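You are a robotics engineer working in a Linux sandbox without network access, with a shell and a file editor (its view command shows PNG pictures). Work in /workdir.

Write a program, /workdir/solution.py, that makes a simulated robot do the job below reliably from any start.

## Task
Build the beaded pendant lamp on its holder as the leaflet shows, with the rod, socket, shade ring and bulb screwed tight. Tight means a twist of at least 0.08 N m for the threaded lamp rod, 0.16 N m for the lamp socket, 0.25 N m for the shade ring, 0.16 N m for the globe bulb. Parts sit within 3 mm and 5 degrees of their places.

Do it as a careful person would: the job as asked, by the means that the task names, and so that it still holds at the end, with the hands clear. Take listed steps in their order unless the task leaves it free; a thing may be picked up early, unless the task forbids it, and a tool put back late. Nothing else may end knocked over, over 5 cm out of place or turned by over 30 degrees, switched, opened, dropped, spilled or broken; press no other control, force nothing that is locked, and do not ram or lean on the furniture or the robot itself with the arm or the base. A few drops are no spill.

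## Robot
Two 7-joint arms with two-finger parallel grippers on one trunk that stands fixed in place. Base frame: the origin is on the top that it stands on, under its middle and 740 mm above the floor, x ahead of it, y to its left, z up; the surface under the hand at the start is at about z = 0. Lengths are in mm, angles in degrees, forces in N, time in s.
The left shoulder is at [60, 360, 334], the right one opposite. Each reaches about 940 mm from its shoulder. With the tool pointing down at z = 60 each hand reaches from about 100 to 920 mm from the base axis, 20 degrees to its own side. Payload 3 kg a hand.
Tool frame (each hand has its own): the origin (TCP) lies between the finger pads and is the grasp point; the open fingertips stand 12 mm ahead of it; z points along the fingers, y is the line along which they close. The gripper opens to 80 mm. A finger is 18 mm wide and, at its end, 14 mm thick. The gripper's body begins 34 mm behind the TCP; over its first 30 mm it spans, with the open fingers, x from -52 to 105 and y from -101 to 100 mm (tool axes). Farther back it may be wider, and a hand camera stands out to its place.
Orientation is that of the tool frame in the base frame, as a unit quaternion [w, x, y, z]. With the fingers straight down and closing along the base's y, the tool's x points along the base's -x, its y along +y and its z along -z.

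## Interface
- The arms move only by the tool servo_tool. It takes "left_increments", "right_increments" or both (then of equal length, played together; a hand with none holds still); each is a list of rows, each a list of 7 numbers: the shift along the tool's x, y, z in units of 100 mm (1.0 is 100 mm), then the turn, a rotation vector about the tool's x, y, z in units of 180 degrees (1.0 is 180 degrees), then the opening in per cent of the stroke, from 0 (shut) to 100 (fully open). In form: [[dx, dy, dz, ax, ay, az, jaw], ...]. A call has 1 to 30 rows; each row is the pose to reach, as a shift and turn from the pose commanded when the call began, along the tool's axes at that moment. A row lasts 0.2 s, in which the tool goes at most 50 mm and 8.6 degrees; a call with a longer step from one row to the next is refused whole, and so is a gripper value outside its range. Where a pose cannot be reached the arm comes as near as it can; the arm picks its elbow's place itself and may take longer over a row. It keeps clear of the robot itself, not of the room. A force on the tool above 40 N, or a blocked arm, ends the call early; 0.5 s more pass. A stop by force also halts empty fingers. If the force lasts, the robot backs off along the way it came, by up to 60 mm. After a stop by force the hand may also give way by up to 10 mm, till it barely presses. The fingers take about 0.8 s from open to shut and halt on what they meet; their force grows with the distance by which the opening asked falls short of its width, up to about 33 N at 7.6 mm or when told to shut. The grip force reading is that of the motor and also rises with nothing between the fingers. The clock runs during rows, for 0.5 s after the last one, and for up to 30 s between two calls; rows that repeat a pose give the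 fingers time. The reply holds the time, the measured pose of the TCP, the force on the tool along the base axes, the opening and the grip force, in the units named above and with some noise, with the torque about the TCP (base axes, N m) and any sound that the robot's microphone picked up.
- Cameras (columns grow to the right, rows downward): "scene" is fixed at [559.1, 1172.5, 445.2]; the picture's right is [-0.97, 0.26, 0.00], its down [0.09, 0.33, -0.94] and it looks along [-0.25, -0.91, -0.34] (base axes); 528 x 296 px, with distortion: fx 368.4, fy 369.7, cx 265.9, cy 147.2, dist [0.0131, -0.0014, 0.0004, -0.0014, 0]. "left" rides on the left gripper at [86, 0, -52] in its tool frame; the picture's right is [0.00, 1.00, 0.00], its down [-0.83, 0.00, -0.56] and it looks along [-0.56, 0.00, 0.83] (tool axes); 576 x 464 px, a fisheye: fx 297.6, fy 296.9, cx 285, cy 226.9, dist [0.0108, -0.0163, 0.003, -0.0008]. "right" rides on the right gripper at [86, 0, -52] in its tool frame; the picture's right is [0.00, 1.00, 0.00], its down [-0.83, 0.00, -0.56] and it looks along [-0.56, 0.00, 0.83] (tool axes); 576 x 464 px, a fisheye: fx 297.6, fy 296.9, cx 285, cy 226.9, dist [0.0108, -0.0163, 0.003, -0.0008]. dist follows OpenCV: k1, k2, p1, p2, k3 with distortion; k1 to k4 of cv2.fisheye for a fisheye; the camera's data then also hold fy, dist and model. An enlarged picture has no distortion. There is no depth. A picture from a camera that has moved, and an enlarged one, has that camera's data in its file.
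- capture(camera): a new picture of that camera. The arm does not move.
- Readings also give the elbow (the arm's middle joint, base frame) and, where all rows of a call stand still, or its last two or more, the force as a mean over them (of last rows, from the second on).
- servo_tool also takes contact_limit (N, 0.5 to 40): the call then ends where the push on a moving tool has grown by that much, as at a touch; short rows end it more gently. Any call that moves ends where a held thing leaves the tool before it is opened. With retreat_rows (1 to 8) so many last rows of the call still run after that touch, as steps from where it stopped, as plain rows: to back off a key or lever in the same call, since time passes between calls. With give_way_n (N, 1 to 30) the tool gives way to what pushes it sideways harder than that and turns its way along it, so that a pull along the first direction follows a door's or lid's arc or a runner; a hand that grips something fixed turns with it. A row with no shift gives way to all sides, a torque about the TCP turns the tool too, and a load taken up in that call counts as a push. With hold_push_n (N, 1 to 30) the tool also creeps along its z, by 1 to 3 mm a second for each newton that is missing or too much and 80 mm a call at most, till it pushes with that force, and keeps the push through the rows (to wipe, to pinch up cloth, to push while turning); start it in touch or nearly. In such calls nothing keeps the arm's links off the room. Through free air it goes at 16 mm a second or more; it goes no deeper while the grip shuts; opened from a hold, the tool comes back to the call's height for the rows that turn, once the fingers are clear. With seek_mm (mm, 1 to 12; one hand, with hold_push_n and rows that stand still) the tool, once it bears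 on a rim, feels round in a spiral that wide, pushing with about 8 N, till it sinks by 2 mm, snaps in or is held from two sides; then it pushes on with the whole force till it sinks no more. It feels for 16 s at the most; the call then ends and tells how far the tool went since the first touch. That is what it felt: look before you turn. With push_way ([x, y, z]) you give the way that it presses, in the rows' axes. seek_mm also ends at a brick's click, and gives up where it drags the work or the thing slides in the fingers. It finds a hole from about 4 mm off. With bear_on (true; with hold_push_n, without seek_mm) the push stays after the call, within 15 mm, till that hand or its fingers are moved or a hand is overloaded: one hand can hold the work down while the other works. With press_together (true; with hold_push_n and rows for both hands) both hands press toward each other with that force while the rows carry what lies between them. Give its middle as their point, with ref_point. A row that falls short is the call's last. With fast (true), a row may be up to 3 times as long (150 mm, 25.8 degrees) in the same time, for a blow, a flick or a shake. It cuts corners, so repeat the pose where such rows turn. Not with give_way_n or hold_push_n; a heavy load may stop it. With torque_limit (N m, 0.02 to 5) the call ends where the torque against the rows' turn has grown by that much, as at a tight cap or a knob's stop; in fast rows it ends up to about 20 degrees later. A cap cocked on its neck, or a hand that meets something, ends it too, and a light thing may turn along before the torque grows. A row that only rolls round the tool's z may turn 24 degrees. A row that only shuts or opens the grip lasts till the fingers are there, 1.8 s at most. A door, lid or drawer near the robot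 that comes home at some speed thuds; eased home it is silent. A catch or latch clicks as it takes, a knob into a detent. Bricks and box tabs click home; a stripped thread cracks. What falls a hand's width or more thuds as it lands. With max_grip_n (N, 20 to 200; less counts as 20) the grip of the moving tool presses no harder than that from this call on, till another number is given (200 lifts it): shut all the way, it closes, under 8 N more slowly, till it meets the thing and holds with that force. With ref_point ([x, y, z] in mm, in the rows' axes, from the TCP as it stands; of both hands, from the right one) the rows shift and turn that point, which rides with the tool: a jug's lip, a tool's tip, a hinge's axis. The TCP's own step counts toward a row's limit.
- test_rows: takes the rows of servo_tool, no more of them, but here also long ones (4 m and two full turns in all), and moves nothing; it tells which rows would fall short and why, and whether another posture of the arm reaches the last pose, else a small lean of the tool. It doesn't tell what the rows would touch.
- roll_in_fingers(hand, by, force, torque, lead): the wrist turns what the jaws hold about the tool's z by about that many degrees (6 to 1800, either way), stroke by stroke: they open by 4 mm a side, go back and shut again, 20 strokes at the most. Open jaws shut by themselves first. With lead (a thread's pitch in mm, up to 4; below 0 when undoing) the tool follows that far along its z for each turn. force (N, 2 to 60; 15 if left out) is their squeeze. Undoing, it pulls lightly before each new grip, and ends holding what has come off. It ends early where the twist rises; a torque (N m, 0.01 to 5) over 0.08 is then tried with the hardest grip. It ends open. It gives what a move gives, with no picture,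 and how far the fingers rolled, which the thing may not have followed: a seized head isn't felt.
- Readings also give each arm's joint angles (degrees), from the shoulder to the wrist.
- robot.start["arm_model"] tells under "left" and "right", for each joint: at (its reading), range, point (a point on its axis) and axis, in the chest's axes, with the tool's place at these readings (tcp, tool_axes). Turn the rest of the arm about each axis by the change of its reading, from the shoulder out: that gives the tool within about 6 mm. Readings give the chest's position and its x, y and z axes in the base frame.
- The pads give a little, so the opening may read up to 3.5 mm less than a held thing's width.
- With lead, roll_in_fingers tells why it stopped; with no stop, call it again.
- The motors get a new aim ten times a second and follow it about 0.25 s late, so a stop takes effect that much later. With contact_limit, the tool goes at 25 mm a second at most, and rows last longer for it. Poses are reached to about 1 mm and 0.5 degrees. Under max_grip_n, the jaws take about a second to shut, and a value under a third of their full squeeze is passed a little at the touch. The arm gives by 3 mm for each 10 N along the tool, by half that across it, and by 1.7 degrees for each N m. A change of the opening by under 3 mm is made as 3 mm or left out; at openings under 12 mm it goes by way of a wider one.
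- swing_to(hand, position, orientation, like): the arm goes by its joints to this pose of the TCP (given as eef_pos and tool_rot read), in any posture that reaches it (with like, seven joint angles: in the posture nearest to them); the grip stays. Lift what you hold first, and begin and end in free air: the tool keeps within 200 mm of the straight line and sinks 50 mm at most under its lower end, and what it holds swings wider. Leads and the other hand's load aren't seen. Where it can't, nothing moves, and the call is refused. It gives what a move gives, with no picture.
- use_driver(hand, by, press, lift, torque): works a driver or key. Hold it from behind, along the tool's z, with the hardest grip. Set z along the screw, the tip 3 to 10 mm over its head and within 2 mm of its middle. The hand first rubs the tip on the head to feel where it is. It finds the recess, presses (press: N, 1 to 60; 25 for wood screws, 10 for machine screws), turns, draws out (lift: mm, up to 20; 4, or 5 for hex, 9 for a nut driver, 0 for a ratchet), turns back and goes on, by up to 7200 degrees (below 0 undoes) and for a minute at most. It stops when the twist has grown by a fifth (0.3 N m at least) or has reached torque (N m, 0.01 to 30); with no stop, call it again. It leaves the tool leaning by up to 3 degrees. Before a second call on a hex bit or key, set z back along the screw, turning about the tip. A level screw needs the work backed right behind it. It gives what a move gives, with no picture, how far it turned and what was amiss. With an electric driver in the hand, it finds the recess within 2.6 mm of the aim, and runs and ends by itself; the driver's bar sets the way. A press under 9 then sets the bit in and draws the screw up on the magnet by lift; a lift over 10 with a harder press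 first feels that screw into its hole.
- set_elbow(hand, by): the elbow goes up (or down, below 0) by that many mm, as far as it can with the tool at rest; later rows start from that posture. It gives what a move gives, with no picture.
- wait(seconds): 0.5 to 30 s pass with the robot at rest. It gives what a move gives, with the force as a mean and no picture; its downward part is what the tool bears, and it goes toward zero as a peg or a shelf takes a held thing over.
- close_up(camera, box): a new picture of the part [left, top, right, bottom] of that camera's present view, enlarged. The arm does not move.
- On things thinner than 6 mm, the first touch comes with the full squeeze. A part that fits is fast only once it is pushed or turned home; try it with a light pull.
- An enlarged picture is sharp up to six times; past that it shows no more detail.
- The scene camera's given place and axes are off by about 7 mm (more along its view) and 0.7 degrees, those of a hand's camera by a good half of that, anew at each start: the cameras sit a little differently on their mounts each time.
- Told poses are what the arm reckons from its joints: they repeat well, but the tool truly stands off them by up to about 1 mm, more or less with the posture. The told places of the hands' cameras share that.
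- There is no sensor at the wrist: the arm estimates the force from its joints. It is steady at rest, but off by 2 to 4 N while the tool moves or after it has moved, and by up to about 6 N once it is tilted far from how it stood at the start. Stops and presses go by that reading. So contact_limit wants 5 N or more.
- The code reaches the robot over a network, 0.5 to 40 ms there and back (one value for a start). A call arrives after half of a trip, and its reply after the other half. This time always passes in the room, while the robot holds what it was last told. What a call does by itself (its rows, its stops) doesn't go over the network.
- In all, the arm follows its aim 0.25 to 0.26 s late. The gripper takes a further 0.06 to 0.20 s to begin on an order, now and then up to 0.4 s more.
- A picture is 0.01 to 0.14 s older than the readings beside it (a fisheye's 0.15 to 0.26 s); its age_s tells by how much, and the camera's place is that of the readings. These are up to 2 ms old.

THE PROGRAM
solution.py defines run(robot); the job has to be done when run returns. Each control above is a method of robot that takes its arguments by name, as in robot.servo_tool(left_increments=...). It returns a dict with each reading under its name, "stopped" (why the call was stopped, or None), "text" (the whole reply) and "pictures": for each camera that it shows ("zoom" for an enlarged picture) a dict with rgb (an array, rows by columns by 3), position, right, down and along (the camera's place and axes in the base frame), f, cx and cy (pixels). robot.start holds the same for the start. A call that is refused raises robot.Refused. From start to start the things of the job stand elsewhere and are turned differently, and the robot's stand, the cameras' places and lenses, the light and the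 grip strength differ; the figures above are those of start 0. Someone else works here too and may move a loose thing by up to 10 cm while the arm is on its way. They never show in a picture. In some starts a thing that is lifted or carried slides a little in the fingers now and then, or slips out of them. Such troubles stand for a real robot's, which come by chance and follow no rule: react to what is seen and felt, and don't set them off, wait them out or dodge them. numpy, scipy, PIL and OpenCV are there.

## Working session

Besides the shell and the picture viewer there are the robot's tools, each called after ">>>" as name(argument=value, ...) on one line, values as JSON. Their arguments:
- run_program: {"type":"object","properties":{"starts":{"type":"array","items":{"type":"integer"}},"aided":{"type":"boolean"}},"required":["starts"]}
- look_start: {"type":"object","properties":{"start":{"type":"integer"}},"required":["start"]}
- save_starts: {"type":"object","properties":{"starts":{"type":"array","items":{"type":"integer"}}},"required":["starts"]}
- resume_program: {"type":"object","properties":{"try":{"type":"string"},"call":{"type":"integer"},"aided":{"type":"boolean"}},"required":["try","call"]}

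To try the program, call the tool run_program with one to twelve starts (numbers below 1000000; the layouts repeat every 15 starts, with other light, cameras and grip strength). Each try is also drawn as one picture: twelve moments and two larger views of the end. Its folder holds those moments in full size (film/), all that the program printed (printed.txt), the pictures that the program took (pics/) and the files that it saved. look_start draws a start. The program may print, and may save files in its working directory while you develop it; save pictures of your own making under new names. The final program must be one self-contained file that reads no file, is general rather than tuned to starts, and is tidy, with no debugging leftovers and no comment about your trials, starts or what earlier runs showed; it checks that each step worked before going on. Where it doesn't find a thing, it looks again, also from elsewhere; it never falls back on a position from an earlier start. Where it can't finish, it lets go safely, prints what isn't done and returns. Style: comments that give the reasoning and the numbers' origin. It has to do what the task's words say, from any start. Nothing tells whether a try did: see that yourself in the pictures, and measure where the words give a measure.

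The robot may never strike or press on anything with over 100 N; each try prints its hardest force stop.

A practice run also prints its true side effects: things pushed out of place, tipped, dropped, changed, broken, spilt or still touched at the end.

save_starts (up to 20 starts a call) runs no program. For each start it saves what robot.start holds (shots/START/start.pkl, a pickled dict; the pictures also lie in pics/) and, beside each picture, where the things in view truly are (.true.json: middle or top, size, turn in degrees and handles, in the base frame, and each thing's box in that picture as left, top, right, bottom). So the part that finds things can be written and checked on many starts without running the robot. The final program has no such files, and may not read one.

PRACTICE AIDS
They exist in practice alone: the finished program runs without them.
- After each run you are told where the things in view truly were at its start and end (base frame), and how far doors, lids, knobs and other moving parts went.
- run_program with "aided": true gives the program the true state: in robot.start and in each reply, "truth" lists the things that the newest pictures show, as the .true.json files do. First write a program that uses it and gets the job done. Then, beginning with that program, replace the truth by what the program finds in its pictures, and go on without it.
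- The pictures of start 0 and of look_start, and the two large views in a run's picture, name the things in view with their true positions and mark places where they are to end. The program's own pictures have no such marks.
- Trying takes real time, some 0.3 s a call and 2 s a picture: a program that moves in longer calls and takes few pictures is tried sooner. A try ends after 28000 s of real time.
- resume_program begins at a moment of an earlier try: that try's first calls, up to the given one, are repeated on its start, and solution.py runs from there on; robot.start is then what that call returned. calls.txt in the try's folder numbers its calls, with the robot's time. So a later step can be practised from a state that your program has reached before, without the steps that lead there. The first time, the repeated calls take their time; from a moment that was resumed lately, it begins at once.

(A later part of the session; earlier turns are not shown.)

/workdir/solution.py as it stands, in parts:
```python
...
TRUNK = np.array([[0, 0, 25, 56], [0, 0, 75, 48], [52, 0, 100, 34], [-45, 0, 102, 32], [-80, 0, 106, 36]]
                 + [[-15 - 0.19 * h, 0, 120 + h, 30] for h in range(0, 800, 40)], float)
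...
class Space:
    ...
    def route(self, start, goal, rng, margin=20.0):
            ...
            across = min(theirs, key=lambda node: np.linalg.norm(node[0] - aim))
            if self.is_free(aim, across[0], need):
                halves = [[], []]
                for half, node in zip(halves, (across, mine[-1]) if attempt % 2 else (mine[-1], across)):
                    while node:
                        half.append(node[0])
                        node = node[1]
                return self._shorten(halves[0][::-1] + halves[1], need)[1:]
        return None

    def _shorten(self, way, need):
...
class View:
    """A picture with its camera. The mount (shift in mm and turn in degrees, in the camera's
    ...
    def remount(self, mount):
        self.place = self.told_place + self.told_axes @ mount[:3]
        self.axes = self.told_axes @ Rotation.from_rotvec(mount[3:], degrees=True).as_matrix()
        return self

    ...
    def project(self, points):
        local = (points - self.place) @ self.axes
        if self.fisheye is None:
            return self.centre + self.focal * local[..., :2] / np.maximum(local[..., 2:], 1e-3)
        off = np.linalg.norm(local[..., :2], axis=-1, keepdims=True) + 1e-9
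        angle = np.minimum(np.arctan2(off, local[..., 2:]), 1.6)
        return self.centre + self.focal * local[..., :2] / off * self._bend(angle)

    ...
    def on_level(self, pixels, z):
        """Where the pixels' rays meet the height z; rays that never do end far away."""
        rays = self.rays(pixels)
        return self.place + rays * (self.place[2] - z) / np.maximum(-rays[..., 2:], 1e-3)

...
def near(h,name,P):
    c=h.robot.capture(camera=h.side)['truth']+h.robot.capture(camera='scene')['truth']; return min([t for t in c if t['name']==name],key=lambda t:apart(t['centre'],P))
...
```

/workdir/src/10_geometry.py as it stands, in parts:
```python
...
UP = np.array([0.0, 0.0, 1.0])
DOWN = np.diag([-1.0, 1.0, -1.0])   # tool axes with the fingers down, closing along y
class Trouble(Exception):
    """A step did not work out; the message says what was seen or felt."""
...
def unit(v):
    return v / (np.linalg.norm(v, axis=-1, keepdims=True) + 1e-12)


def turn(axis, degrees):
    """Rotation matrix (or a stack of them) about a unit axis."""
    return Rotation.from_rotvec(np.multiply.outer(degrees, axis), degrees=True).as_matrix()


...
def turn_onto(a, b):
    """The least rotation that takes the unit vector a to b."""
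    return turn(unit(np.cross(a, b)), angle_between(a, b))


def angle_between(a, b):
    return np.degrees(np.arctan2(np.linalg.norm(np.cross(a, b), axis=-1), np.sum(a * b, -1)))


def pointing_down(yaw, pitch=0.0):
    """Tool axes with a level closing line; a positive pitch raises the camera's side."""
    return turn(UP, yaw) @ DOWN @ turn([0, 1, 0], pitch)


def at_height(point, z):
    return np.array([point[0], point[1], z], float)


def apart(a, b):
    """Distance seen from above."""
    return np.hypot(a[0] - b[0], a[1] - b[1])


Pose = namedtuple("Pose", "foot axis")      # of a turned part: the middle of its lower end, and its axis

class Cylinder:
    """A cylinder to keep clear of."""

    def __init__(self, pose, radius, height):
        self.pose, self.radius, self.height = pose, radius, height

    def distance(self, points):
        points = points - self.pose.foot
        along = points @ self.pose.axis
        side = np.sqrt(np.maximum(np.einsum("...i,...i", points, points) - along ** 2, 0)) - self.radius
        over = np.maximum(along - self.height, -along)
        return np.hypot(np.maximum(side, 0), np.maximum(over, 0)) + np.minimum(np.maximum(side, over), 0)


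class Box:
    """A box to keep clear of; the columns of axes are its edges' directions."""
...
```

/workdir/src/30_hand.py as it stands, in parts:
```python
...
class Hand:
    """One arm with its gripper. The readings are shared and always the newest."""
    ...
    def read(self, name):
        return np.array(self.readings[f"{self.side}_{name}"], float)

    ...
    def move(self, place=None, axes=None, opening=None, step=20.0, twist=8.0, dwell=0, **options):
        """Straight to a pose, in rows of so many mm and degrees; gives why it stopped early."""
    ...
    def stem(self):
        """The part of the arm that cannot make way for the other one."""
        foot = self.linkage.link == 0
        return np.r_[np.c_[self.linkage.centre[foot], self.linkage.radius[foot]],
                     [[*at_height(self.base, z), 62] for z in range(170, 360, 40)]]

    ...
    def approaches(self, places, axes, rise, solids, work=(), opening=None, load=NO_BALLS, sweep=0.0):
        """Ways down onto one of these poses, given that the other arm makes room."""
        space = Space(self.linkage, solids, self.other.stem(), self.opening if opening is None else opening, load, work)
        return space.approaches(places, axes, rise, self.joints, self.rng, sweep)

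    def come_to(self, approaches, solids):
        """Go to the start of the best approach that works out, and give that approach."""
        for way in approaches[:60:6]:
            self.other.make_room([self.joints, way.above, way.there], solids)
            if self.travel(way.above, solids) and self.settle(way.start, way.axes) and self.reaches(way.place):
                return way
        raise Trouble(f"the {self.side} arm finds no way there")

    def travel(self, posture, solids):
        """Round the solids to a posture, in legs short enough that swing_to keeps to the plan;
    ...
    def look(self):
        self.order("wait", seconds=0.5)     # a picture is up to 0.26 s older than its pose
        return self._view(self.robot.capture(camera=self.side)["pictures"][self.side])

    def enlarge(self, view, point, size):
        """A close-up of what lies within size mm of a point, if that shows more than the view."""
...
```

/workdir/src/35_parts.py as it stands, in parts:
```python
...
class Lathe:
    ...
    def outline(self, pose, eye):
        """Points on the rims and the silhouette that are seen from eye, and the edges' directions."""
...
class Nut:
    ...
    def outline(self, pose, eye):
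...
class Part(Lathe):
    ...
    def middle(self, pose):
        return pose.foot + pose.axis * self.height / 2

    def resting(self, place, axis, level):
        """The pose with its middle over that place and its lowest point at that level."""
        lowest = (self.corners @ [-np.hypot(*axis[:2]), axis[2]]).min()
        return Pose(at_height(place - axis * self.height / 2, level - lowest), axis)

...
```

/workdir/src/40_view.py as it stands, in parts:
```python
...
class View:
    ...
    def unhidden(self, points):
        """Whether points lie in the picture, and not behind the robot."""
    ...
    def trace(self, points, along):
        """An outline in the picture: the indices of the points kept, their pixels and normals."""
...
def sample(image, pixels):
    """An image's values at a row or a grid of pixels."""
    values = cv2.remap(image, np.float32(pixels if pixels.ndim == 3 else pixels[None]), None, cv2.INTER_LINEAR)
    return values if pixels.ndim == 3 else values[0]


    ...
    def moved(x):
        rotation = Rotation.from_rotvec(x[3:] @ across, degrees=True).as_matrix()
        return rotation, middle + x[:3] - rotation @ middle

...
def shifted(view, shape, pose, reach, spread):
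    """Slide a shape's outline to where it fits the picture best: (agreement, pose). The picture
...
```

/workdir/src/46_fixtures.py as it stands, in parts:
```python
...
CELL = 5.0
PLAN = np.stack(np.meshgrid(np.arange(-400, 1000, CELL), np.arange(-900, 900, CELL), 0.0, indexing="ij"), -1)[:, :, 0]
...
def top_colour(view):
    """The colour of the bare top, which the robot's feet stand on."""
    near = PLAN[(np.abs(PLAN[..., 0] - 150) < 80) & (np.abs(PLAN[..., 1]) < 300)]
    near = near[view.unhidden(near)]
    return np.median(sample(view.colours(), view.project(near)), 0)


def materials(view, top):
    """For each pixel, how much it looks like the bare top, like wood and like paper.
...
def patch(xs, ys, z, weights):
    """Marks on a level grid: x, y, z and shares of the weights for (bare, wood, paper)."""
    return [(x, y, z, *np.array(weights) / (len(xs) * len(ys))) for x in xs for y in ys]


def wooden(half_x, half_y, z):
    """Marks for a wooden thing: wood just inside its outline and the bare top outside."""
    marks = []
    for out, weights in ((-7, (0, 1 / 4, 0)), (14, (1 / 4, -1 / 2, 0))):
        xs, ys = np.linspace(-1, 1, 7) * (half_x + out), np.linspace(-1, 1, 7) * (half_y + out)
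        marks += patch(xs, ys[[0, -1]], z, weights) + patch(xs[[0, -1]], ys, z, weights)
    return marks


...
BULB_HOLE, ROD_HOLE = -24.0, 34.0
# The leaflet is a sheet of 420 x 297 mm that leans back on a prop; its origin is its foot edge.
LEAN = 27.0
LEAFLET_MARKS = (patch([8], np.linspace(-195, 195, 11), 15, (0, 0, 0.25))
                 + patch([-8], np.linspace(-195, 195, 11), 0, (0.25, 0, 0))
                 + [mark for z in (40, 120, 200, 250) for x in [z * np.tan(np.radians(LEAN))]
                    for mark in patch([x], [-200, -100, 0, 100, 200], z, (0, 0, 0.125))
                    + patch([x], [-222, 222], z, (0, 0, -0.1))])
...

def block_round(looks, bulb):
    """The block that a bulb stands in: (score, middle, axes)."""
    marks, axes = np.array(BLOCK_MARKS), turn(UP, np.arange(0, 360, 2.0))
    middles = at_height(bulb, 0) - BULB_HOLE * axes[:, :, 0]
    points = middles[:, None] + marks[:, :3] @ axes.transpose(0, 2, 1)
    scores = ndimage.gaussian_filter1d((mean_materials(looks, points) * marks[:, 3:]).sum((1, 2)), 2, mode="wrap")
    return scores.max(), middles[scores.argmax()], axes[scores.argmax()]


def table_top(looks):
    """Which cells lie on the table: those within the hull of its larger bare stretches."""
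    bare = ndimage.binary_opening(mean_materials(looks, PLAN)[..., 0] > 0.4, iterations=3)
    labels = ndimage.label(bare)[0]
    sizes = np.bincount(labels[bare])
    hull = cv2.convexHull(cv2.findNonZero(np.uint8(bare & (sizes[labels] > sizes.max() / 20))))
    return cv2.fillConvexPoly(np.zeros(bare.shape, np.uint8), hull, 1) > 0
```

```bash
cd /workdir && python - <<'EOF'
p='src/46_fixtures.py'; s=open(p).read()
a=s.index('def wooden('); b=s.index('# The leaflet is a sheet')
s=s[:a]+'''def frame(half, z, weights):
    """Marks along the sides of a square."""
    side = np.linspace(-half, half, 7)
    return patch(side, [-half, half], z, weights) + patch([-half, half], side, z, weights)


# The holder is a board 160 mm square, with a steel strap along its x.
HOLDER_MARKS = (frame(73, 18, (0, 0.25, 0)) + frame(94, 18, (0.25, -0.5, 0))
                + patch([-40, -25, 25, 40], [0], 18, (0, -0.1, 0)) + patch([0], [-40, -25, 25, 40], 18, (0, 0.1, 0)))
'''+s[b:]
a=s.index('def block_round'); b=s.index('def table_top')
s=s[:a]+s[b:]
open(p,'w').write(s)
EOF
cat > src/50_scene.py <<'EOF'


# ---------------------------------------------------------------- what stands where

LENS, GAZE = np.array([86.0, 0, -52]), unit(np.array([-0.56, 0, 0.83]))     # a hand's camera in its tool axes
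YAWS = np.arange(0, 360, 10.0)
SURE = 0.48     # agreement from which a part counts as seen: true ones get 0.55 to 0.9, others up to 0.45


class Thing:
    """A part at its place."""

    def __init__(self, part, pose):
        self.part, self.pose = part, pose
        self.middle = part.middle(pose)
        self.solid = Cylinder(pose, part.radius, part.height)


def slab(height):
    """What to keep above where it isn't known yet what stands there."""
    return Box([0, 0, 0], np.eye(3), [4000, 4000, 2 * height])


def resting_spread(pose):
    """How far a resting part may be from a guess: the support fixes its height, and its tilt if it stands."""
    return (8, 0.5, 0.1) if abs(pose.axis[2]) > 0.9999 else (8, 1, 5)


def in_the_way(solids, points, eye):
    """Whether the solids hide each of the points from an eye (or from its own eye)."""
    way = points[..., None, :] + unit(eye - points)[..., None, :] * np.arange(0, 320, 8.0)[:, None]
    return np.min([solid.distance(way).min(-1) for solid in solids], 0) < 3


class Scene:
    """What the cameras have found: the fixed things, the loose parts and the lamp so far."""

    def __init__(self, hands, rng):
        self.hands, self.rng = hands, rng
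        self.fixed, self.loose, self.built = [], [], []
        self.holes = {}         # the block's places for the rod and the bulb
        self.holder = self.board = self.top = None

    def lamp(self):
        return [self.board, Cylinder(Pose(self.holder, UP), 10, 35)] + [thing.solid for thing in self.built]

    def round_about(self, but=None):
        return self.fixed + [thing.solid for thing in self.loose if thing is not but]

    def solids(self):
        return self.lamp() + self.round_about()

    def missing(self):
        return Counter(step.part for step in STEPS[len(self.built):]) - Counter(thing.part for thing in self.loose)

    def look_from(self, eyes, target, rolls, solids, hands=None):
        """Bring the handier camera to one of the eyes, facing the target; gives its hand, or None."""
        axes = np.concatenate([turn(way, rolls) @ turn_onto(DOWN @ GAZE, way) @ DOWN for way in unit(target - eyes)])
        places = np.repeat(eyes, len(rolls), 0) - axes @ LENS
        choice = [(hand, hand.approaches(places, axes, 0, solids)) for hand in hands or self.hands]
        for hand, ways in sorted((pair for pair in choice if pair[1]), key=lambda pair: pair[1][0].cost):
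            if hand.come_to(ways, solids):
                return hand
        return None

    def survey(self):
        """Find table, holder and leaflet from high above, and calibrate the cameras on the holder."""
        high = [slab(280)]      # the leaflet, 265 mm, is the tallest thing
        for hand in self.hands:
            hand.move(at_height(hand.place, max(390, hand.place[2])), contact_limit=15)
        looks = {hand: [] for hand in self.hands}
        # The first four stations cover what both arms reach; the others are looked from only if need be.
        for count, (x, y) in enumerate([(330, 280), (330, -280), (150, -110), (150, 130),
                                        (450, 0), (520, 450), (520, -450), (100, 600), (100, -600)], 1):
            hand = self.look_from(np.array([[x, y, 500.0]]), np.array([x + 125.0, y, 0]), np.arange(-20, 21, 10.0),
                                  high, [self.hands[y < 0]])
            if hand:
                view = hand.look()
                if hand.top_colour is None:
                    hand.top_colour = top_colour(view)
                looks[hand].append((view, materials(view, hand.top_colour)))
            every = sum(looks.values(), [])
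            if count >= 4 and all(looks.values()):
                score, place, yaw = best_place(every, HOLDER_MARKS, np.arange(0, 180, 2))
                if score > 0.7 and self.find_leaflet(every):
                    break
        else:
            raise Trouble("the holder or the leaflet is not to be seen")
        places = [self.gauge(hand, [view for view, _ in looks[hand]], place, yaw) for hand in self.hands]
        self.holder = np.mean(places, 0)
        self.board = Box(self.holder, turn(UP, yaw), [162, 162, 37])
        self.top = table_top(every)
        self.find_leaflet(every)

    def find_leaflet(self, looks):
        score, place, yaw = best_place(looks, LEAFLET_MARKS, np.arange(0, 360, 2))
        axes = turn(UP, yaw) @ turn([0, 1, 0], LEAN)
        # The box holds the sheet and its prop, with 10 mm to spare for what the fit may be off.
        self.fixed = [Box(place + axes @ [80, 0, 148], axes, [180, 440, 317])]
        return score > 0.55

    def gauge(self, hand, far_views, place, yaw):
        """Calibrate a hand's camera, and give the holder's place. Rolling the wrist takes the camera
        round the holder, which tells its shift from the holder's; the far views tell its turn."""
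        solids = self.fixed + [slab(215)]       # the rod stands 208 mm tall
        views = [view for view in far_views if view.unhidden(place + 30 * UP)]
        for off, height in ((0, 250), (60, 250), (110, 260), (160, 280)):
            places = place + height * UP + off * turn(UP, self.rng.uniform(0, 360, len(YAWS)))[..., 0]
            way = hand.come_to(hand.approaches(places, pointing_down(YAWS), 0, solids, sweep=80), solids)
            for roll in (0, -80, 80) if way else ():
                if hand.travel(way.there + [0, 0, 0, 0, 0, 0, roll], solids):
                    views.append(hand.enlarge(hand.look(), place + 18 * UP, 125))
            if way:
                score, found, _, mount = calibrate(views, place, yaw)
                if score > SURE:
                    hand.mount = mount
                    for view in far_views:
                        view.remount(mount)
                    return found
        raise Trouble(f"the {hand.side} camera gets no clear view of the holder")

    def search(self, near, spread, fallen):
        """Look over the table till no part is missing, first where they likely are: within about
        spread mm of near. Places that were hidden or looked odd get another look from elsewhere."""
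        doubt = self.top * (np.exp(-0.5 * ((PLAN - near) ** 2).sum(2) / spread ** 2) + 0.01)
        robot = [Ball(ball) for ball in np.r_[TRUNK, self.hands[0].stem(), self.hands[1].stem()]]
        for count in range(24):
            if not self.missing():
                return
            doubt *= np.min([solid.distance(PLAN + 8 * UP) for solid in self.solids() + robot], 0) > 10
            target = PLAN.reshape(-1, 3)[(ndimage.gaussian_filter(doubt, 60 / CELL) * (doubt > 0)).argmax()]
            doubt *= 1 - 0.7 * np.exp(-0.5 * ((PLAN - target) ** 2).sum(2) / 120 ** 2)
            unknown = slab(max(part.stands + part.height for part in self.missing()) + 10)
            for slant in (10, 25, 40) if count < 8 else self.rng.permutation([10, 25, 40]):
                eyes = target + 420 * turn(UP, YAWS[::3]) @ turn([0, 1, 0], slant) @ UP
                eyes = eyes[~in_the_way(self.solids() + robot, target + 20 * UP, eyes)]
                hand = len(eyes) and self.look_from(eyes, target, YAWS[::3], self.solids() + [unknown])
                if hand:
                    doubt *= self.scan(hand, fallen)
                    break

    def scan(self, hand, fallen):
        """Name what stands out from the bare top in this view. Gives for each cell how much of
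        the doubt about it is left."""
        view, cells = hand.look(), PLAN + 8 * UP
        shown = self.top & view.unhidden(cells) & (unit(view.place - cells)[..., 2] > 0.72)
        odd = shown & (sample(materials(view, hand.top_colour), view.project(cells))[..., 0] < 0.5)
        blobs = odd.copy()
        blobs[odd] = ~in_the_way(self.solids(), cells[odd], view.place)
        sizes = ndimage.distance_transform_edt(ndimage.binary_fill_holes(blobs)) * CELL
        while self.missing() and sizes.max() > 8:
            point, size = cells.reshape(-1, 3)[sizes.argmax()], sizes.max()
            thing = self.recognise(hand.enlarge(view, point, 1.3 * size + 35), point, size, fallen)
            sizes[np.linalg.norm(cells - point, axis=2) < 1.4 * size + 4] = 0
            if thing:
                self.note(thing)
                sizes[sizes > 0] *= ~in_the_way([thing.solid], cells[sizes > 0], view.place)
        if ROD in self.missing():
            self.find_rod(hand, view)
        return np.where(odd, 0.6, ~shown)

    def recognise(self, view, point, size, fallen):
        """The part that explains most of the edges round a blob of that radius, or None."""
        pixel, guesses = view.project(point), []
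        for part in {step.part for step in STEPS[len(self.built):]} - {ROD}:
            if not 0.45 < part.radius / size < 2.5:
                continue
            poses = [Pose(part.stands * UP, UP)]
            if fallen and part in self.missing():
                poses += [part.resting(0 * UP, turn(UP, yaw) @ turn([0, 1, 0], tilt) @ UP, 0)
                          for tilt in [0, *part.lies] for yaw in (range(0, 360, 20) if tilt % 180 else [0])]
            poses = [Pose(pose.foot + at_height(view.on_level(pixel, part.middle(pose)[2]), 0), pose.axis)
                     for pose in poses]
            slid = [shifted(view, part, pose, 22, resting_spread(pose)) for pose in poses]
            for _, pose in sorted(slid, key=lambda pair: -pair[0])[:4]:
                score, pose = sight(view, part, pose, 2, resting_spread(pose))
                edges = len(view.trace(*part.outline(pose, view.place))[0])
                guesses.append(((score - 0.35) * edges, score, Thing(part, pose)))
        _, score, thing = max(guesses, key=lambda guess: guess[0], default=(0, 0, None))
        return thing if score > SURE else None

    def note(self, thing):
        """Add a part that was seen. If none of its kind is missing, the nearest one has moved."""
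        alike = [other for other in self.loose if other.part is thing.part]
        nearest = min(alike, key=lambda other: apart(other.middle, thing.middle), default=None)
        if nearest and (thing.part not in self.missing() or apart(nearest.middle, thing.middle) < 15):
            self.loose.remove(nearest)
        self.loose.append(thing)

    def find_rod(self, hand, view):
        """The rod is too thin to make a blob. It stands in a block, 58 mm from the bulb."""
        bulb = self.holes.get(BULB, next((thing.pose for thing in self.loose if thing.part is BULB), None))
        if bulb is None or apart(bulb.foot, view.place) > 260:
            return
        view = hand.enlarge(view, bulb.foot + 100 * UP, 130)
        if ROD in self.holes:       # it has dropped back into its wide hole, and may lean
            poses = [Pose(self.holes[ROD].foot, turn(way, lean) @ UP)
                     for way in turn(UP, YAWS[::3])[..., 0] for lean in (1, 3, 5.5, 8)]
        else:
            poses = [Pose(at_height(bulb.foot, ROD.stands) + 58 * way, UP) for way in turn(UP, YAWS)[..., 0]]
        _, pose = max((shifted(view, ROD, pose, 6, (4, 0.5, 1)) for pose in poses), key=lambda pair: pair[0])
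        score, pose = sight(view, ROD, pose, 2, (4, 0.5, 1))
        if score > SURE:
            self.note(Thing(ROD, pose))
            if ROD not in self.holes:
                self.holes = {BULB: bulb, ROD: Pose(pose.foot, UP)}
                x, y, _ = way = unit(at_height(pose.foot - bulb.foot, 0))
                self.fixed.append(Box(at_height(bulb.foot, 0) + 24 * way, turn(UP, np.degrees(np.arctan2(y, x))),
                                      [134, 56, 52]))
EOF
python - <<'EOF'
p='/workdir/src/10_geometry.py'; s=open(p).read()
a=s.index('class Cylinder:')
s=s[:a]+'''class Ball:
    """A ball (x, y, z, radius) to keep clear of."""

    def __init__(self, ball):
        self.centre, self.radius = ball[:3], ball[3]

    def distance(self, points):
        return np.linalg.norm(points - self.centre, axis=-1) - self.radius


'''+s[a:]
open(p,'w').write(s)
p='/workdir/src/30_hand.py'; s=open(p).read()
s=s.replace('''and give that approach."""''','''and give that approach, or None."""''').replace('''        raise Trouble(f"the {self.side} arm finds no way there")
''','''        return None
''')
open(p,'w').write(s)
EOF
cat > dev/dbg.py <<'EOF'


# ---- development log (not part of the final program)
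import time, pickle
np.set_printoptions(precision=1, suppress=True, linewidth=220)
_log=open('log.txt','w'); _S={'calls':0,'clock':0,'truth':[]}
def LOG(*a): print(f"[{_S['calls']} {_S['clock']:.0f}s]",*a,file=_log,flush=True)
class _Robot:
    def __init__(s,r): s._r=r; s.start=r.start; s.Refused=r.Refused
    def __getattr__(s,n):
        def call(**k):
            try: r=getattr(s._r,n)(**k)
            except s._r.Refused as e: LOG('refused',n,str(e)[:90]); raise
            _S['calls']+=1; _S['clock']=r.get('clock',_S['clock'])
            for p in (r.get('pictures') or {}).values(): p['call']=_S['calls']
            if r.get('truth') and n=='capture': _S['truth']=r['truth']
            heard=[l for l in r['text'].split('\n') if 'heard' in l]
            if n=='test_rows' and 'every row is in reach' not in r['text']: LOG('test_rows',r['text'][:160].replace('\n',' '))
            if r.get('stopped') or heard or n=='roll_in_fingers' or 'seek_mm' in k:
                side=k.get('hand') or ('left' if 'left_increments' in k else 'right')
                LOG('  ',n,side,r.get(side+'_eef_pos'),'w',r.get(side+'_gripper_width'),'F',r.get(side+'_wrist_force'),(r.get('stopped') or '')[:110],heard or '',r.get('fingers rolled',''),r.get('strokes',''))
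            return r
        return call
_V=View.__init__
def _vi(s,p,*a): _V(s,p,*a); s.call=p.get('call'); s.mount=a[0]
View.__init__=_vi
_sights=[]; _sight=sight
def sight(view,shape,pose,reach,spread):
    s,p=_sight(view,shape,pose,reach,spread); n=getattr(shape,'name',None) or {id(BUSH):'bush',id(TIP):'tip'}.get(id(shape),'nut')
    import sys; who=sys._getframe(1).f_code.co_name
    _sights.append(dict(call=view.call,who=who,name=n,guess=tuple(pose),pose=tuple(p),score=s,reach=reach,spread=spread,mount=view.mount))
    if who!='recognise':
        t=min(_S['truth'],key=lambda t:np.linalg.norm(t['centre']-(p.foot+p.axis*shape.height/2)),default=None)
        LOG('   sight',who,n,f'pic {view.call} {s:.2f}',p.foot,'d',p.foot-pose.foot,f'tilt {angle_between(p.axis,UP):.1f}',(t['name'],t['centre'],t.get('tilt')) if t else '')
    return s,p
_cal=calibrate
def calibrate(*a):
    r=_cal(*a); LOG('calibrate',len(a[0]),f'{r[0]:.2f}',r[1],f'{r[2]:.1f}',r[3][:3],np.round(r[3][3:],2).tolist()); return r
_bp=best_place
def best_place(*a):
    r=_bp(*a); LOG('best_place',f'{r[0]:.2f}',r[1:]); return r
def _wrap(c,n,f):
    o=getattr(c,n)
    def w(s,*a,**k):
        r=o(s,*a,**k); f(s,r,*a,**k); return r
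    setattr(c,n,w)
_wrap(Scene,'recognise',lambda s,r,v,p,size,*a,**k: LOG('  blob',p[:2],round(size),'pic',v.call,(r.part.name,r.pose.foot,round(angle_between(r.pose.axis,UP))) if r else None, round(max([x['score'] for x in _sights if x['call']==v.call],default=0),2)))
_wrap(Scene,'look_from',lambda s,r,e,t,*a: LOG('look_from',t,r and (r.side,r.place)))
_wrap(Hand,'come_to',lambda s,r,ways,*a: LOG(' come_to',s.side,r and (round(r.cost),r.place,r.there.round()),'' if not ways or r is ways[0] else 'NOT FIRST'))
_wrap(Hand,'travel',lambda s,r,*a: r or LOG('  travel failed',s.side,s.joints,a[0]))
_print=print
def print(*a,**k):
    _print(*a,**k)
    if 'file' not in k: LOG('PRINT',*a)
_run=run
def run(robot):
    t0=time.time(); c0=time.process_time()
    try: _run(_Robot(robot))
    finally:
        pickle.dump(_sights,open('sights.pkl','wb')); _print(f"clock {_S['clock']:.0f} calls {_S['calls']} real {time.time()-t0:.0f} cpu {time.process_time()-c0:.0f}")
EOF
cat > dev/e30.py <<'EOF'
def run(robot):
    rng=np.random.default_rng(0); st=dict(robot.start); L,R=hands=[Hand(robot,st,s,rng) for s in('left','right')]; L.other,R.other=R,L
    S=Scene(hands,rng); S.survey(); S.search(S.holder,400,False)
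    print('missing',[p.name for p in S.missing()])
EOF
cat src/[12345]*.py dev/e30.py dev/dbg.py > solution.py; python -c "exec(open('solution.py').read())"; rm -f log.txt
```

```text
(no output)
```

>>> run_program(starts=[13,0])

```text
start 13: the program ran to its end; ended at 79 s after 96 calls; force stops 0; side effects: none; picture: runs/028_start13/film.png
truly, at the start (base frame, mm): pendant canopy middle [461.0, 463.0, 20.0], turned -77.0 degrees; brass collar middle [369.0, 45.0, 6.0], turned -95.0 degrees; large ribbed bead middle [317.0, 320.0, 21.0], turned -80.0 degrees; brass collar middle [280.0, 111.0, 6.0], turned -58.0 degrees; medium ribbed bead middle [179.0, 451.0, 18.0], turned -86.0 degrees; brass collar middle [365.0, 99.0, 6.0], turned -90.0 degrees; small ribbed bead middle [400.0, 319.0, 14.0], turned -92.0 degrees; socket cup middle [168.0, -124.0, 7.0], turned -85.0 degrees; drum shade middle [485.0, -155.0, 20.0], turned -79.0 degrees; threaded lamp rod middle [400.0, -314.0, 111.0], turned -90.0 degrees; lamp socket middle [347.0, -213.0, 24.0], turned -62.0 degrees; shade ring middle [230.0, -287.0, 7.0], turned -78.0 degrees; globe bulb middle [400.0, -372.0, 44.0], turned -90.0 degrees; leaflet middle [564.0, 159.0, 133.0], turned -93.0 degrees
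truly, at the end (base frame, mm): pendant canopy middle [461.0, 463.0, 20.0], turned -77.0 degrees; brass collar middle [369.0, 45.0, 6.0], turned -95.0 degrees; large ribbed bead middle [317.0, 320.0, 21.0], turned -80.0 degrees; brass collar middle [280.0, 111.0, 6.0], turned -58.0 degrees; medium ribbed bead middle [179.0, 451.0, 18.0], turned -86.0 degrees; brass collar middle [365.0, 99.0, 6.0], turned -90.0 degrees; small ribbed bead middle [400.0, 319.0, 14.0], turned -92.0 degrees; socket cup middle [168.0, -124.0, 7.0], turned -85.0 degrees; drum shade middle [485.0, -155.0, 20.0], turned -79.0 degrees; threaded lamp rod middle [400.0, -314.0, 111.0], turned -90.0 degrees; lamp socket middle [347.0, -213.0, 24.0], turned -62.0 degrees; shade ring middle [230.0, -287.0, 7.0], turned -78.0 degrees; globe bulb middle [400.0, -372.0, 44.0], turned -90.0 degrees; leaflet middle [564.0, 159.0, 133.0], turned -93.0 degrees
missing []
clock 77 calls 96 real 93 cpu 13

start 0: the program ran to its end; ended at 182 s after 173 calls; force stops 0; side effects: none; picture: runs/028_start0/film.png
truly, at the start (base frame, mm): pendant canopy middle [624.0, 490.0, 20.0], turned -132.0 degrees; brass collar middle [211.0, 384.0, 6.0], turned -171.0 degrees; large ribbed bead middle [474.0, 384.0, 21.0], turned -141.0 degrees; brass collar middle [374.0, 446.0, 6.0], turned -138.0 degrees; medium ribbed bead middle [546.0, 576.0, 18.0], turned -115.0 degrees; brass collar middle [368.0, 314.0, 6.0], turned -148.0 degrees; small ribbed bead middle [346.0, 549.0, 14.0], turned -106.0 degrees; socket cup middle [89.0, 144.0, 7.0], turned -164.0 degrees; drum shade middle [185.0, 1.0, 20.0], turned -142.0 degrees; threaded lamp rod middle [61.0, -81.0, 111.0],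 turned -135.0 degrees; globe bulb middle [20.0, -122.0, 44.0], turned -135.0 degrees; leaflet middle [471.0, 152.0, 133.0], turned -136.0 degrees
truly, at the end (base frame, mm): pendant canopy middle [624.0, 490.0, 20.0], turned -132.0 degrees; brass collar middle [211.0, 384.0, 6.0], turned -171.0 degrees; large ribbed bead middle [474.0, 384.0, 21.0], turned -141.0 degrees; brass collar middle [374.0, 446.0, 6.0], turned -138.0 degrees; medium ribbed bead middle [546.0, 576.0, 18.0], turned -115.0 degrees; brass collar middle [368.0, 314.0, 6.0], turned -148.0 degrees; small ribbed bead middle [346.0, 549.0, 14.0], turned -106.0 degrees; socket cup middle [89.0, 144.0, 7.0], turned -164.0 degrees; drum shade middle [185.0, 1.0, 20.0], turned -142.0 degrees; threaded lamp rod middle [61.0, -81.0, 111.0], turned -135.0 degrees; lamp socket middle [-69.0, 126.0, 24.0], turned -167.0 degrees; shade ring middle [-110.0, -3.0, 7.0], turned -135.0 degrees; globe bulb middle [20.0, -122.0, 44.0], turned -135.0 degrees
missing []
clock 180 calls 155 real 179 cpu 21
```

```bash
cd /workdir && cat runs/028_start13/log.txt | cut -c1-200; echo; cat runs/028_start0/log.txt | cut -c1-200 | grep -v come_to
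```

```text
[5 6s]  come_to left (10, array([392.4, 272.7, 421.6]), array([ 11., -25.,   4., 129.,   1.,  97.,   4.])) 
[5 6s] look_from [455. 280.   0.] ('left', array([392.4, 272.9, 421.8]))
[10 10s]  come_to right (10, array([ 392.4, -272.7,  421.6]), array([ 14., -25.,   1., 129.,  -0.,  97.,   5.])) 
[10 10s] look_from [ 455. -280.    0.] ('right', array([ 392.4, -272.8,  421.6]))
[17 15s]  come_to right (11, array([210.6, -95.6, 421.1]), array([ 51., -33.,   3., 135.,   9.,  98.,  34.])) 
[17 15s] look_from [ 275. -110.    0.] ('right', array([211. , -96. , 420.9]))
[25 22s]  come_to left (11, array([210.6, 115.6, 421.1]), array([ 47., -36.,   4., 137.,   9.,  99.,  31.])) 
[25 22s] look_from [275. 130.   0.] ('left', array([210.5, 116.2, 420.3]))
[27 24s] best_place 0.93 (array([265.,  15.,   0.]), np.int64(92))
[27 24s] best_place 0.81 (array([465., 175.,   0.]), np.int64(354))
[30 27s]  come_to left (19, array([265.,  15., 250.]), array([ 46., -19.,  13., 152.,   6.,  47.,  15.])) 
[43 39s] calibrate 5 0.86 [269.3  14.4   0. ] 90.1 [-1.4  2.4  8.5] [-0.11, 0.27, -0.05]
[48 47s]  come_to right (19, array([265.,  15., 250.]), array([ 60., -14.,   1., 147.,   0.,  47., -39.])) 
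[61 59s] calibrate 5 0.87 [270.   14.4   0. ] 90.0 [-2.1 -1.9  0.1] [-0.06, 0.14, 0.05]
[61 59s] best_place 0.81 (array([465., 170.,   0.]), np.int64(356))
[64 63s]  come_to right (11, array([ 288.9, -116.1,  324.1]), array([ 58., -14., -12., 133.,   0.,  95.,  23.])) 
[64 63s] look_from [ 280. -185.    0.] ('right', array([ 289.2, -116.2,  323.9]))
[67 64s]   blob [ 500. -155.] 74 pic 67 ('shade', array([ 485.7, -155.4,    0.4]), 0) 0.77
[68 64s]   blob [ 405. -395.] 38 pic 68 ('bulb', array([ 400.6, -372.4,    6.4]), 0) 0.59
[69 64s]   blob [ 400. -335.] 35 pic 69 None 0.2
[70 64s]   blob [ 230. -290.] 28 pic 70 ('shade ring', array([ 230.2, -287.1,    0.1]), 0) 0.83
[71 64s]   blob [ 165. -125.] 25 pic 71 ('socket cup', array([ 168.5, -124. ,   -0.3]), 0) 0.8
[72 64s]   blob [ 355. -220.] 22 pic 72 ('socket', array([ 347.8, -213. ,   -0.1]), 0) 0.82
[73 64s]   blob [ 85. -20.] 16 pic 73 None 0.07
[74 64s]   blob [280. 115.] 14 pic 74 ('collar', array([280.2, 111.8,  -0.1]), 0) 0.75
[75 64s]   blob [75. 20.] 10 pic 75 None 0.1
[78 70s]  come_to left (10, array([404.1, 341.7, 324.1]), array([ 10., -12.,  -3., 132.,  -7.,  95., -27.])) 
[78 70s] look_from [340. 315.   0.] ('left', array([403.8, 341.3, 323.8]))
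[81 71s]   blob [460. 465.] 60 pic 81 ('canopy', array([460.8, 462.7,   0.3]), 0) 0.91
[82 71s]   blob [315. 315.] 27 pic 82 ('large bead', array([317. , 319.3,  -0.1]), 0) 0.7
[83 71s]   blob [170. 450.] 21 pic 83 ('medium bead', array([178.4, 450. ,  -0.2]), 0) 0.74
[84 71s]   blob [400. 315.] 16 pic 84 ('small bead', array([400.7, 318.2,  -0.1]), 0) 0.84
[85 71s]   blob [365. 100.] 15 pic 85 ('collar', array([366.1,  98.1,  -0.1]), 0) 0.85
[88 76s]  come_to right (11, array([ 597.3, -267.3,  330.2]), array([15., 16., -6., 95.,  2., 95., 11.])) 
[88 76s] look_from [ 605. -295.    0.] ('right', array([ 597.4, -267.1,  330.1]))
[91 77s]   blob [ 395. -315.] 35 pic 91 None 0.24
[92 77s]   blob [365.  40.] 15 pic 92 ('collar', array([369. ,  45. ,  -0.1]), 0) 0.81
[93 77s]   blob [ 415. -415.] 14 pic 93 None 0.3
[94 77s]   blob [ 270. -365.] 11 pic 94 None 0.27
[95 77s]   blob [ 440. -225.] 11 pic 95 None 0.12
[96 77s]    sight find_rod rod pic 96 0.66 [ 399.9 -315.2   14. ] d [ 1.5  0.9 -0. ] tilt 0.1 
[96 77s] PRINT missing []

[6 11s] look_from [455. 280.   0.] ('left', array([391. , 265.5, 421. ]))
[11 15s] look_from [ 455. -280.    0.] ('right', array([ 390.5, -265.7,  420.9]))
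[16 19s] look_from [ 275. -110.    0.] ('right', array([210.1, -95.7, 421.4]))
[22 26s] look_from [275. 130.   0.] ('left', array([210.7, 115.9, 420.8]))
[24 27s] best_place 0.90 (array([200., 245.,   0.]), np.int64(46))
[24 27s] best_place 0.70 (array([395., 225.,   0.]), np.int64(314))
[40 42s] calibrate 5 0.86 [201.  242.8   0. ] 45.1 [-1.8  2.2 -5.2] [-0.16, -0.16, -0.04]
[58 63s] calibrate 5 0.82 [202.  242.3   0. ] 45.1 [ 1.9 -0.4  2.7] [-0.38, -0.15, -0.16]
[58 63s] best_place 0.71 (array([395., 220.,   0.]), np.int64(314))
[58 63s] refused swing_to it found no way there; nothing moved
[59 66s] refused swing_to it found no way there; nothing moved
[60 76s] refused swing_to it found no way there; nothing moved
[61 77s] refused swing_to it found no way there; nothing moved
[62 79s] refused swing_to it found no way there; nothing moved
[62 79s] refused swing_to it found no way there; nothing moved
[63 83s]    servo_tool left [-167.0, 47.0, 1046.8] w 79.9 F [1.3, 3.1, -0.3] stopped in row 6 (left hand): the arm was blocked (arm near the other arm); the commanded pose is now the meas   
[63 83s] refused swing_to it found no way there; nothing moved
[63 83s] refused swing_to it found no way there; nothing moved
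[64 85s]    servo_tool left [-181.9, 44.3, 1034.8] w 79.9 F [0.8, 4.8, -2.5] stopped in row 2 (left hand): the arm was blocked (arm near the other arm); the commanded pose is now the meas   
[64 85s] refused swing_to it found no way there; nothing moved
[64 85s] refused swing_to it found no way there; nothing moved
[65 86s]    servo_tool left [-182.6, 44.8, 1034.7] w 79.9 F [1.2, 2.8, -2.0] stopped in row 1 (left hand): the arm was blocked (arm near the other arm); the commanded pose is now the meas   
[65 86s] refused swing_to it found no way there; nothing moved
[65 86s] refused swing_to it found no way there; nothing moved
[66 87s]    servo_tool left [-186.4, 43.9, 1031.5] w 79.9 F [1.1, 2.6, -1.0] stopped in row 1 (left hand): the arm was blocked (arm near the other arm); the commanded pose is now the meas   
[66 87s] refused swing_to it found no way there; nothing moved
[66 87s] refused swing_to it found no way there; nothing moved
[67 88s]    servo_tool left [-187.3, 43.4, 1031.3] w 79.9 F [0.7, 3.0, -1.5] stopped in row 1 (left hand): the arm was blocked (arm near the other arm); the commanded pose is now the meas   
[67 88s] refused swing_to it found no way there; nothing moved
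[67 88s] refused swing_to it found no way there; nothing moved
[68 88s]    servo_tool left [-187.3, 43.6, 1031.3] w 79.9 F [1.1, 0.9, -0.5] stopped in row 1 (left hand): the arm was blocked (arm near the other arm); the commanded pose is now the meas   
[68 88s]   travel failed left [ 94.5 -16.1  19.8  53.2  12.1  69.6 -52.9] [150.  15.   0.  70.   0.  90. -45.]
[72 94s] look_from [315. 410.   0.] ('right', array([328.7, 359.1, 326.9]))
[75 95s]   blob [615. 485.] 53 pic 75 ('canopy', array([624.9, 488. ,   0.3]), 0) 0.79
[76 95s]   blob [480. 385.] 27 pic 76 ('large bead', array([475.6, 382.5,  -0.3]), 0) 0.81
[77 95s]   blob [550. 580.] 22 pic 77 ('medium bead', array([547.3, 574.7,  -0.2]), 0) 0.74
[78 95s]   blob [ 95. 150.] 20 pic 78 ('socket cup', array([ 89.5, 141.5,   0.3]), 0) 0.63
[79 95s]   blob [345. 550.] 18 pic 79 ('small bead', array([346.7, 546.5,  -0.2]), 0) 0.78
[80 95s]   blob [375. 445.] 15 pic 80 ('collar', array([374.8, 443.9,  -0.1]), 0) 0.93
[81 95s]   blob [210. 385.] 14 pic 81 ('collar', array([211.7, 382.1,  -0.2]), 0) 0.83
[82 95s]   blob [370. 310.] 14 pic 82 ('collar', array([369.4, 311.2,  -0. ]), 0) 0.88
[86 103s] look_from [170. -30.   0.] ('right', array([200.2,  61.5, 316.9]))
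[89 104s]   blob [180.  -5.] 76 pic 89 ('shade', array([183.9,  -1. ,  -0.3]), 0) 0.85
[90 104s]   blob [-120.  110.] 56 pic 90 None 0.31
[91 104s]   blob [  -5. -135.] 39 pic 91 None 0.47
[92 104s]   blob [ 45. -95.] 32 pic 92 None 0.25
[93 104s]   blob [20. 95.] 21 pic 93 None 0.22
[94 104s]   blob [-35.  95.] 20 pic 94 None 0.12
[95 104s]   blob [ -75. -190.] 11 pic 95 None 0.22
[96 104s]   blob [ -60. -175.] 10 pic 96 None 0.17
[99 110s] look_from [-65. 185.   0.] ('right', array([-17.1, 172.6, 327.4]))
[102 111s]   blob [-175.  -10.] 22 pic 102 None 0.23
[103 111s]   blob [-70. 125.] 22 pic 103 ('socket', array([-68.9, 125.1,  -0.3]), 0) 0.72
[104 111s]   blob [  65. -115.] 16 pic 104 None 0.24
[105 111s]   blob [-125.  355.] 15 pic 105 None 0.11
[106 111s]   blob [-105.  120.] 14 pic 106 ('socket', array([-68.9, 125.1,  -0.3]), 0) 0.75
[107 111s]   blob [-150.   15.] 10 pic 107 None 0.22
[108 111s]   blob [110.  30.] 10 pic 108 None 0.18
[117 128s] look_from [ 30. 500.   0.] ('left', array([-39.6, 564.9, 317.4]))
[122 133s] look_from [365. 835.   0.] ('left', array([286.7, 871.7, 320.2]))
[133 152s] look_from [805. 380.   0.] ('left', array([747.8, 422.1, 323.7]))
[135 153s] refused swing_to it found no way there; nothing moved
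[136 156s] refused swing_to it found no way there; nothing moved
[146 179s] look_from [-95. -40.   0.] ('right', array([-188.9,  -19. ,  317.4]))
[149 180s]   blob [  30. -120.] 46 pic 149 ('bulb', array([  20.5, -124.3,    5.8]), 0) 0.67
[150 180s]   blob [ 90. -80.] 21 pic 150 None 0.22
[151 180s]   blob [ -40. -135.] 18 pic 151 None 0.39
[152 180s]   blob [-125.  -10.] 16 pic 152 ('shade ring', array([-110.2,   -5.1,   -0. ]), 0) 0.68
[153 180s]   blob [-105.  115.] 10 pic 153 None 0.39
[154 180s]   blob [ 170. -100.] 10 pic 154 None 0.21
[155 180s]    sight find_rod rod pic 155 0.59 [ 61.4 -83.7  13.9] d [-2.5 -0.5 -0.2] tilt 0.5 
[155 180s] PRINT missing []
```

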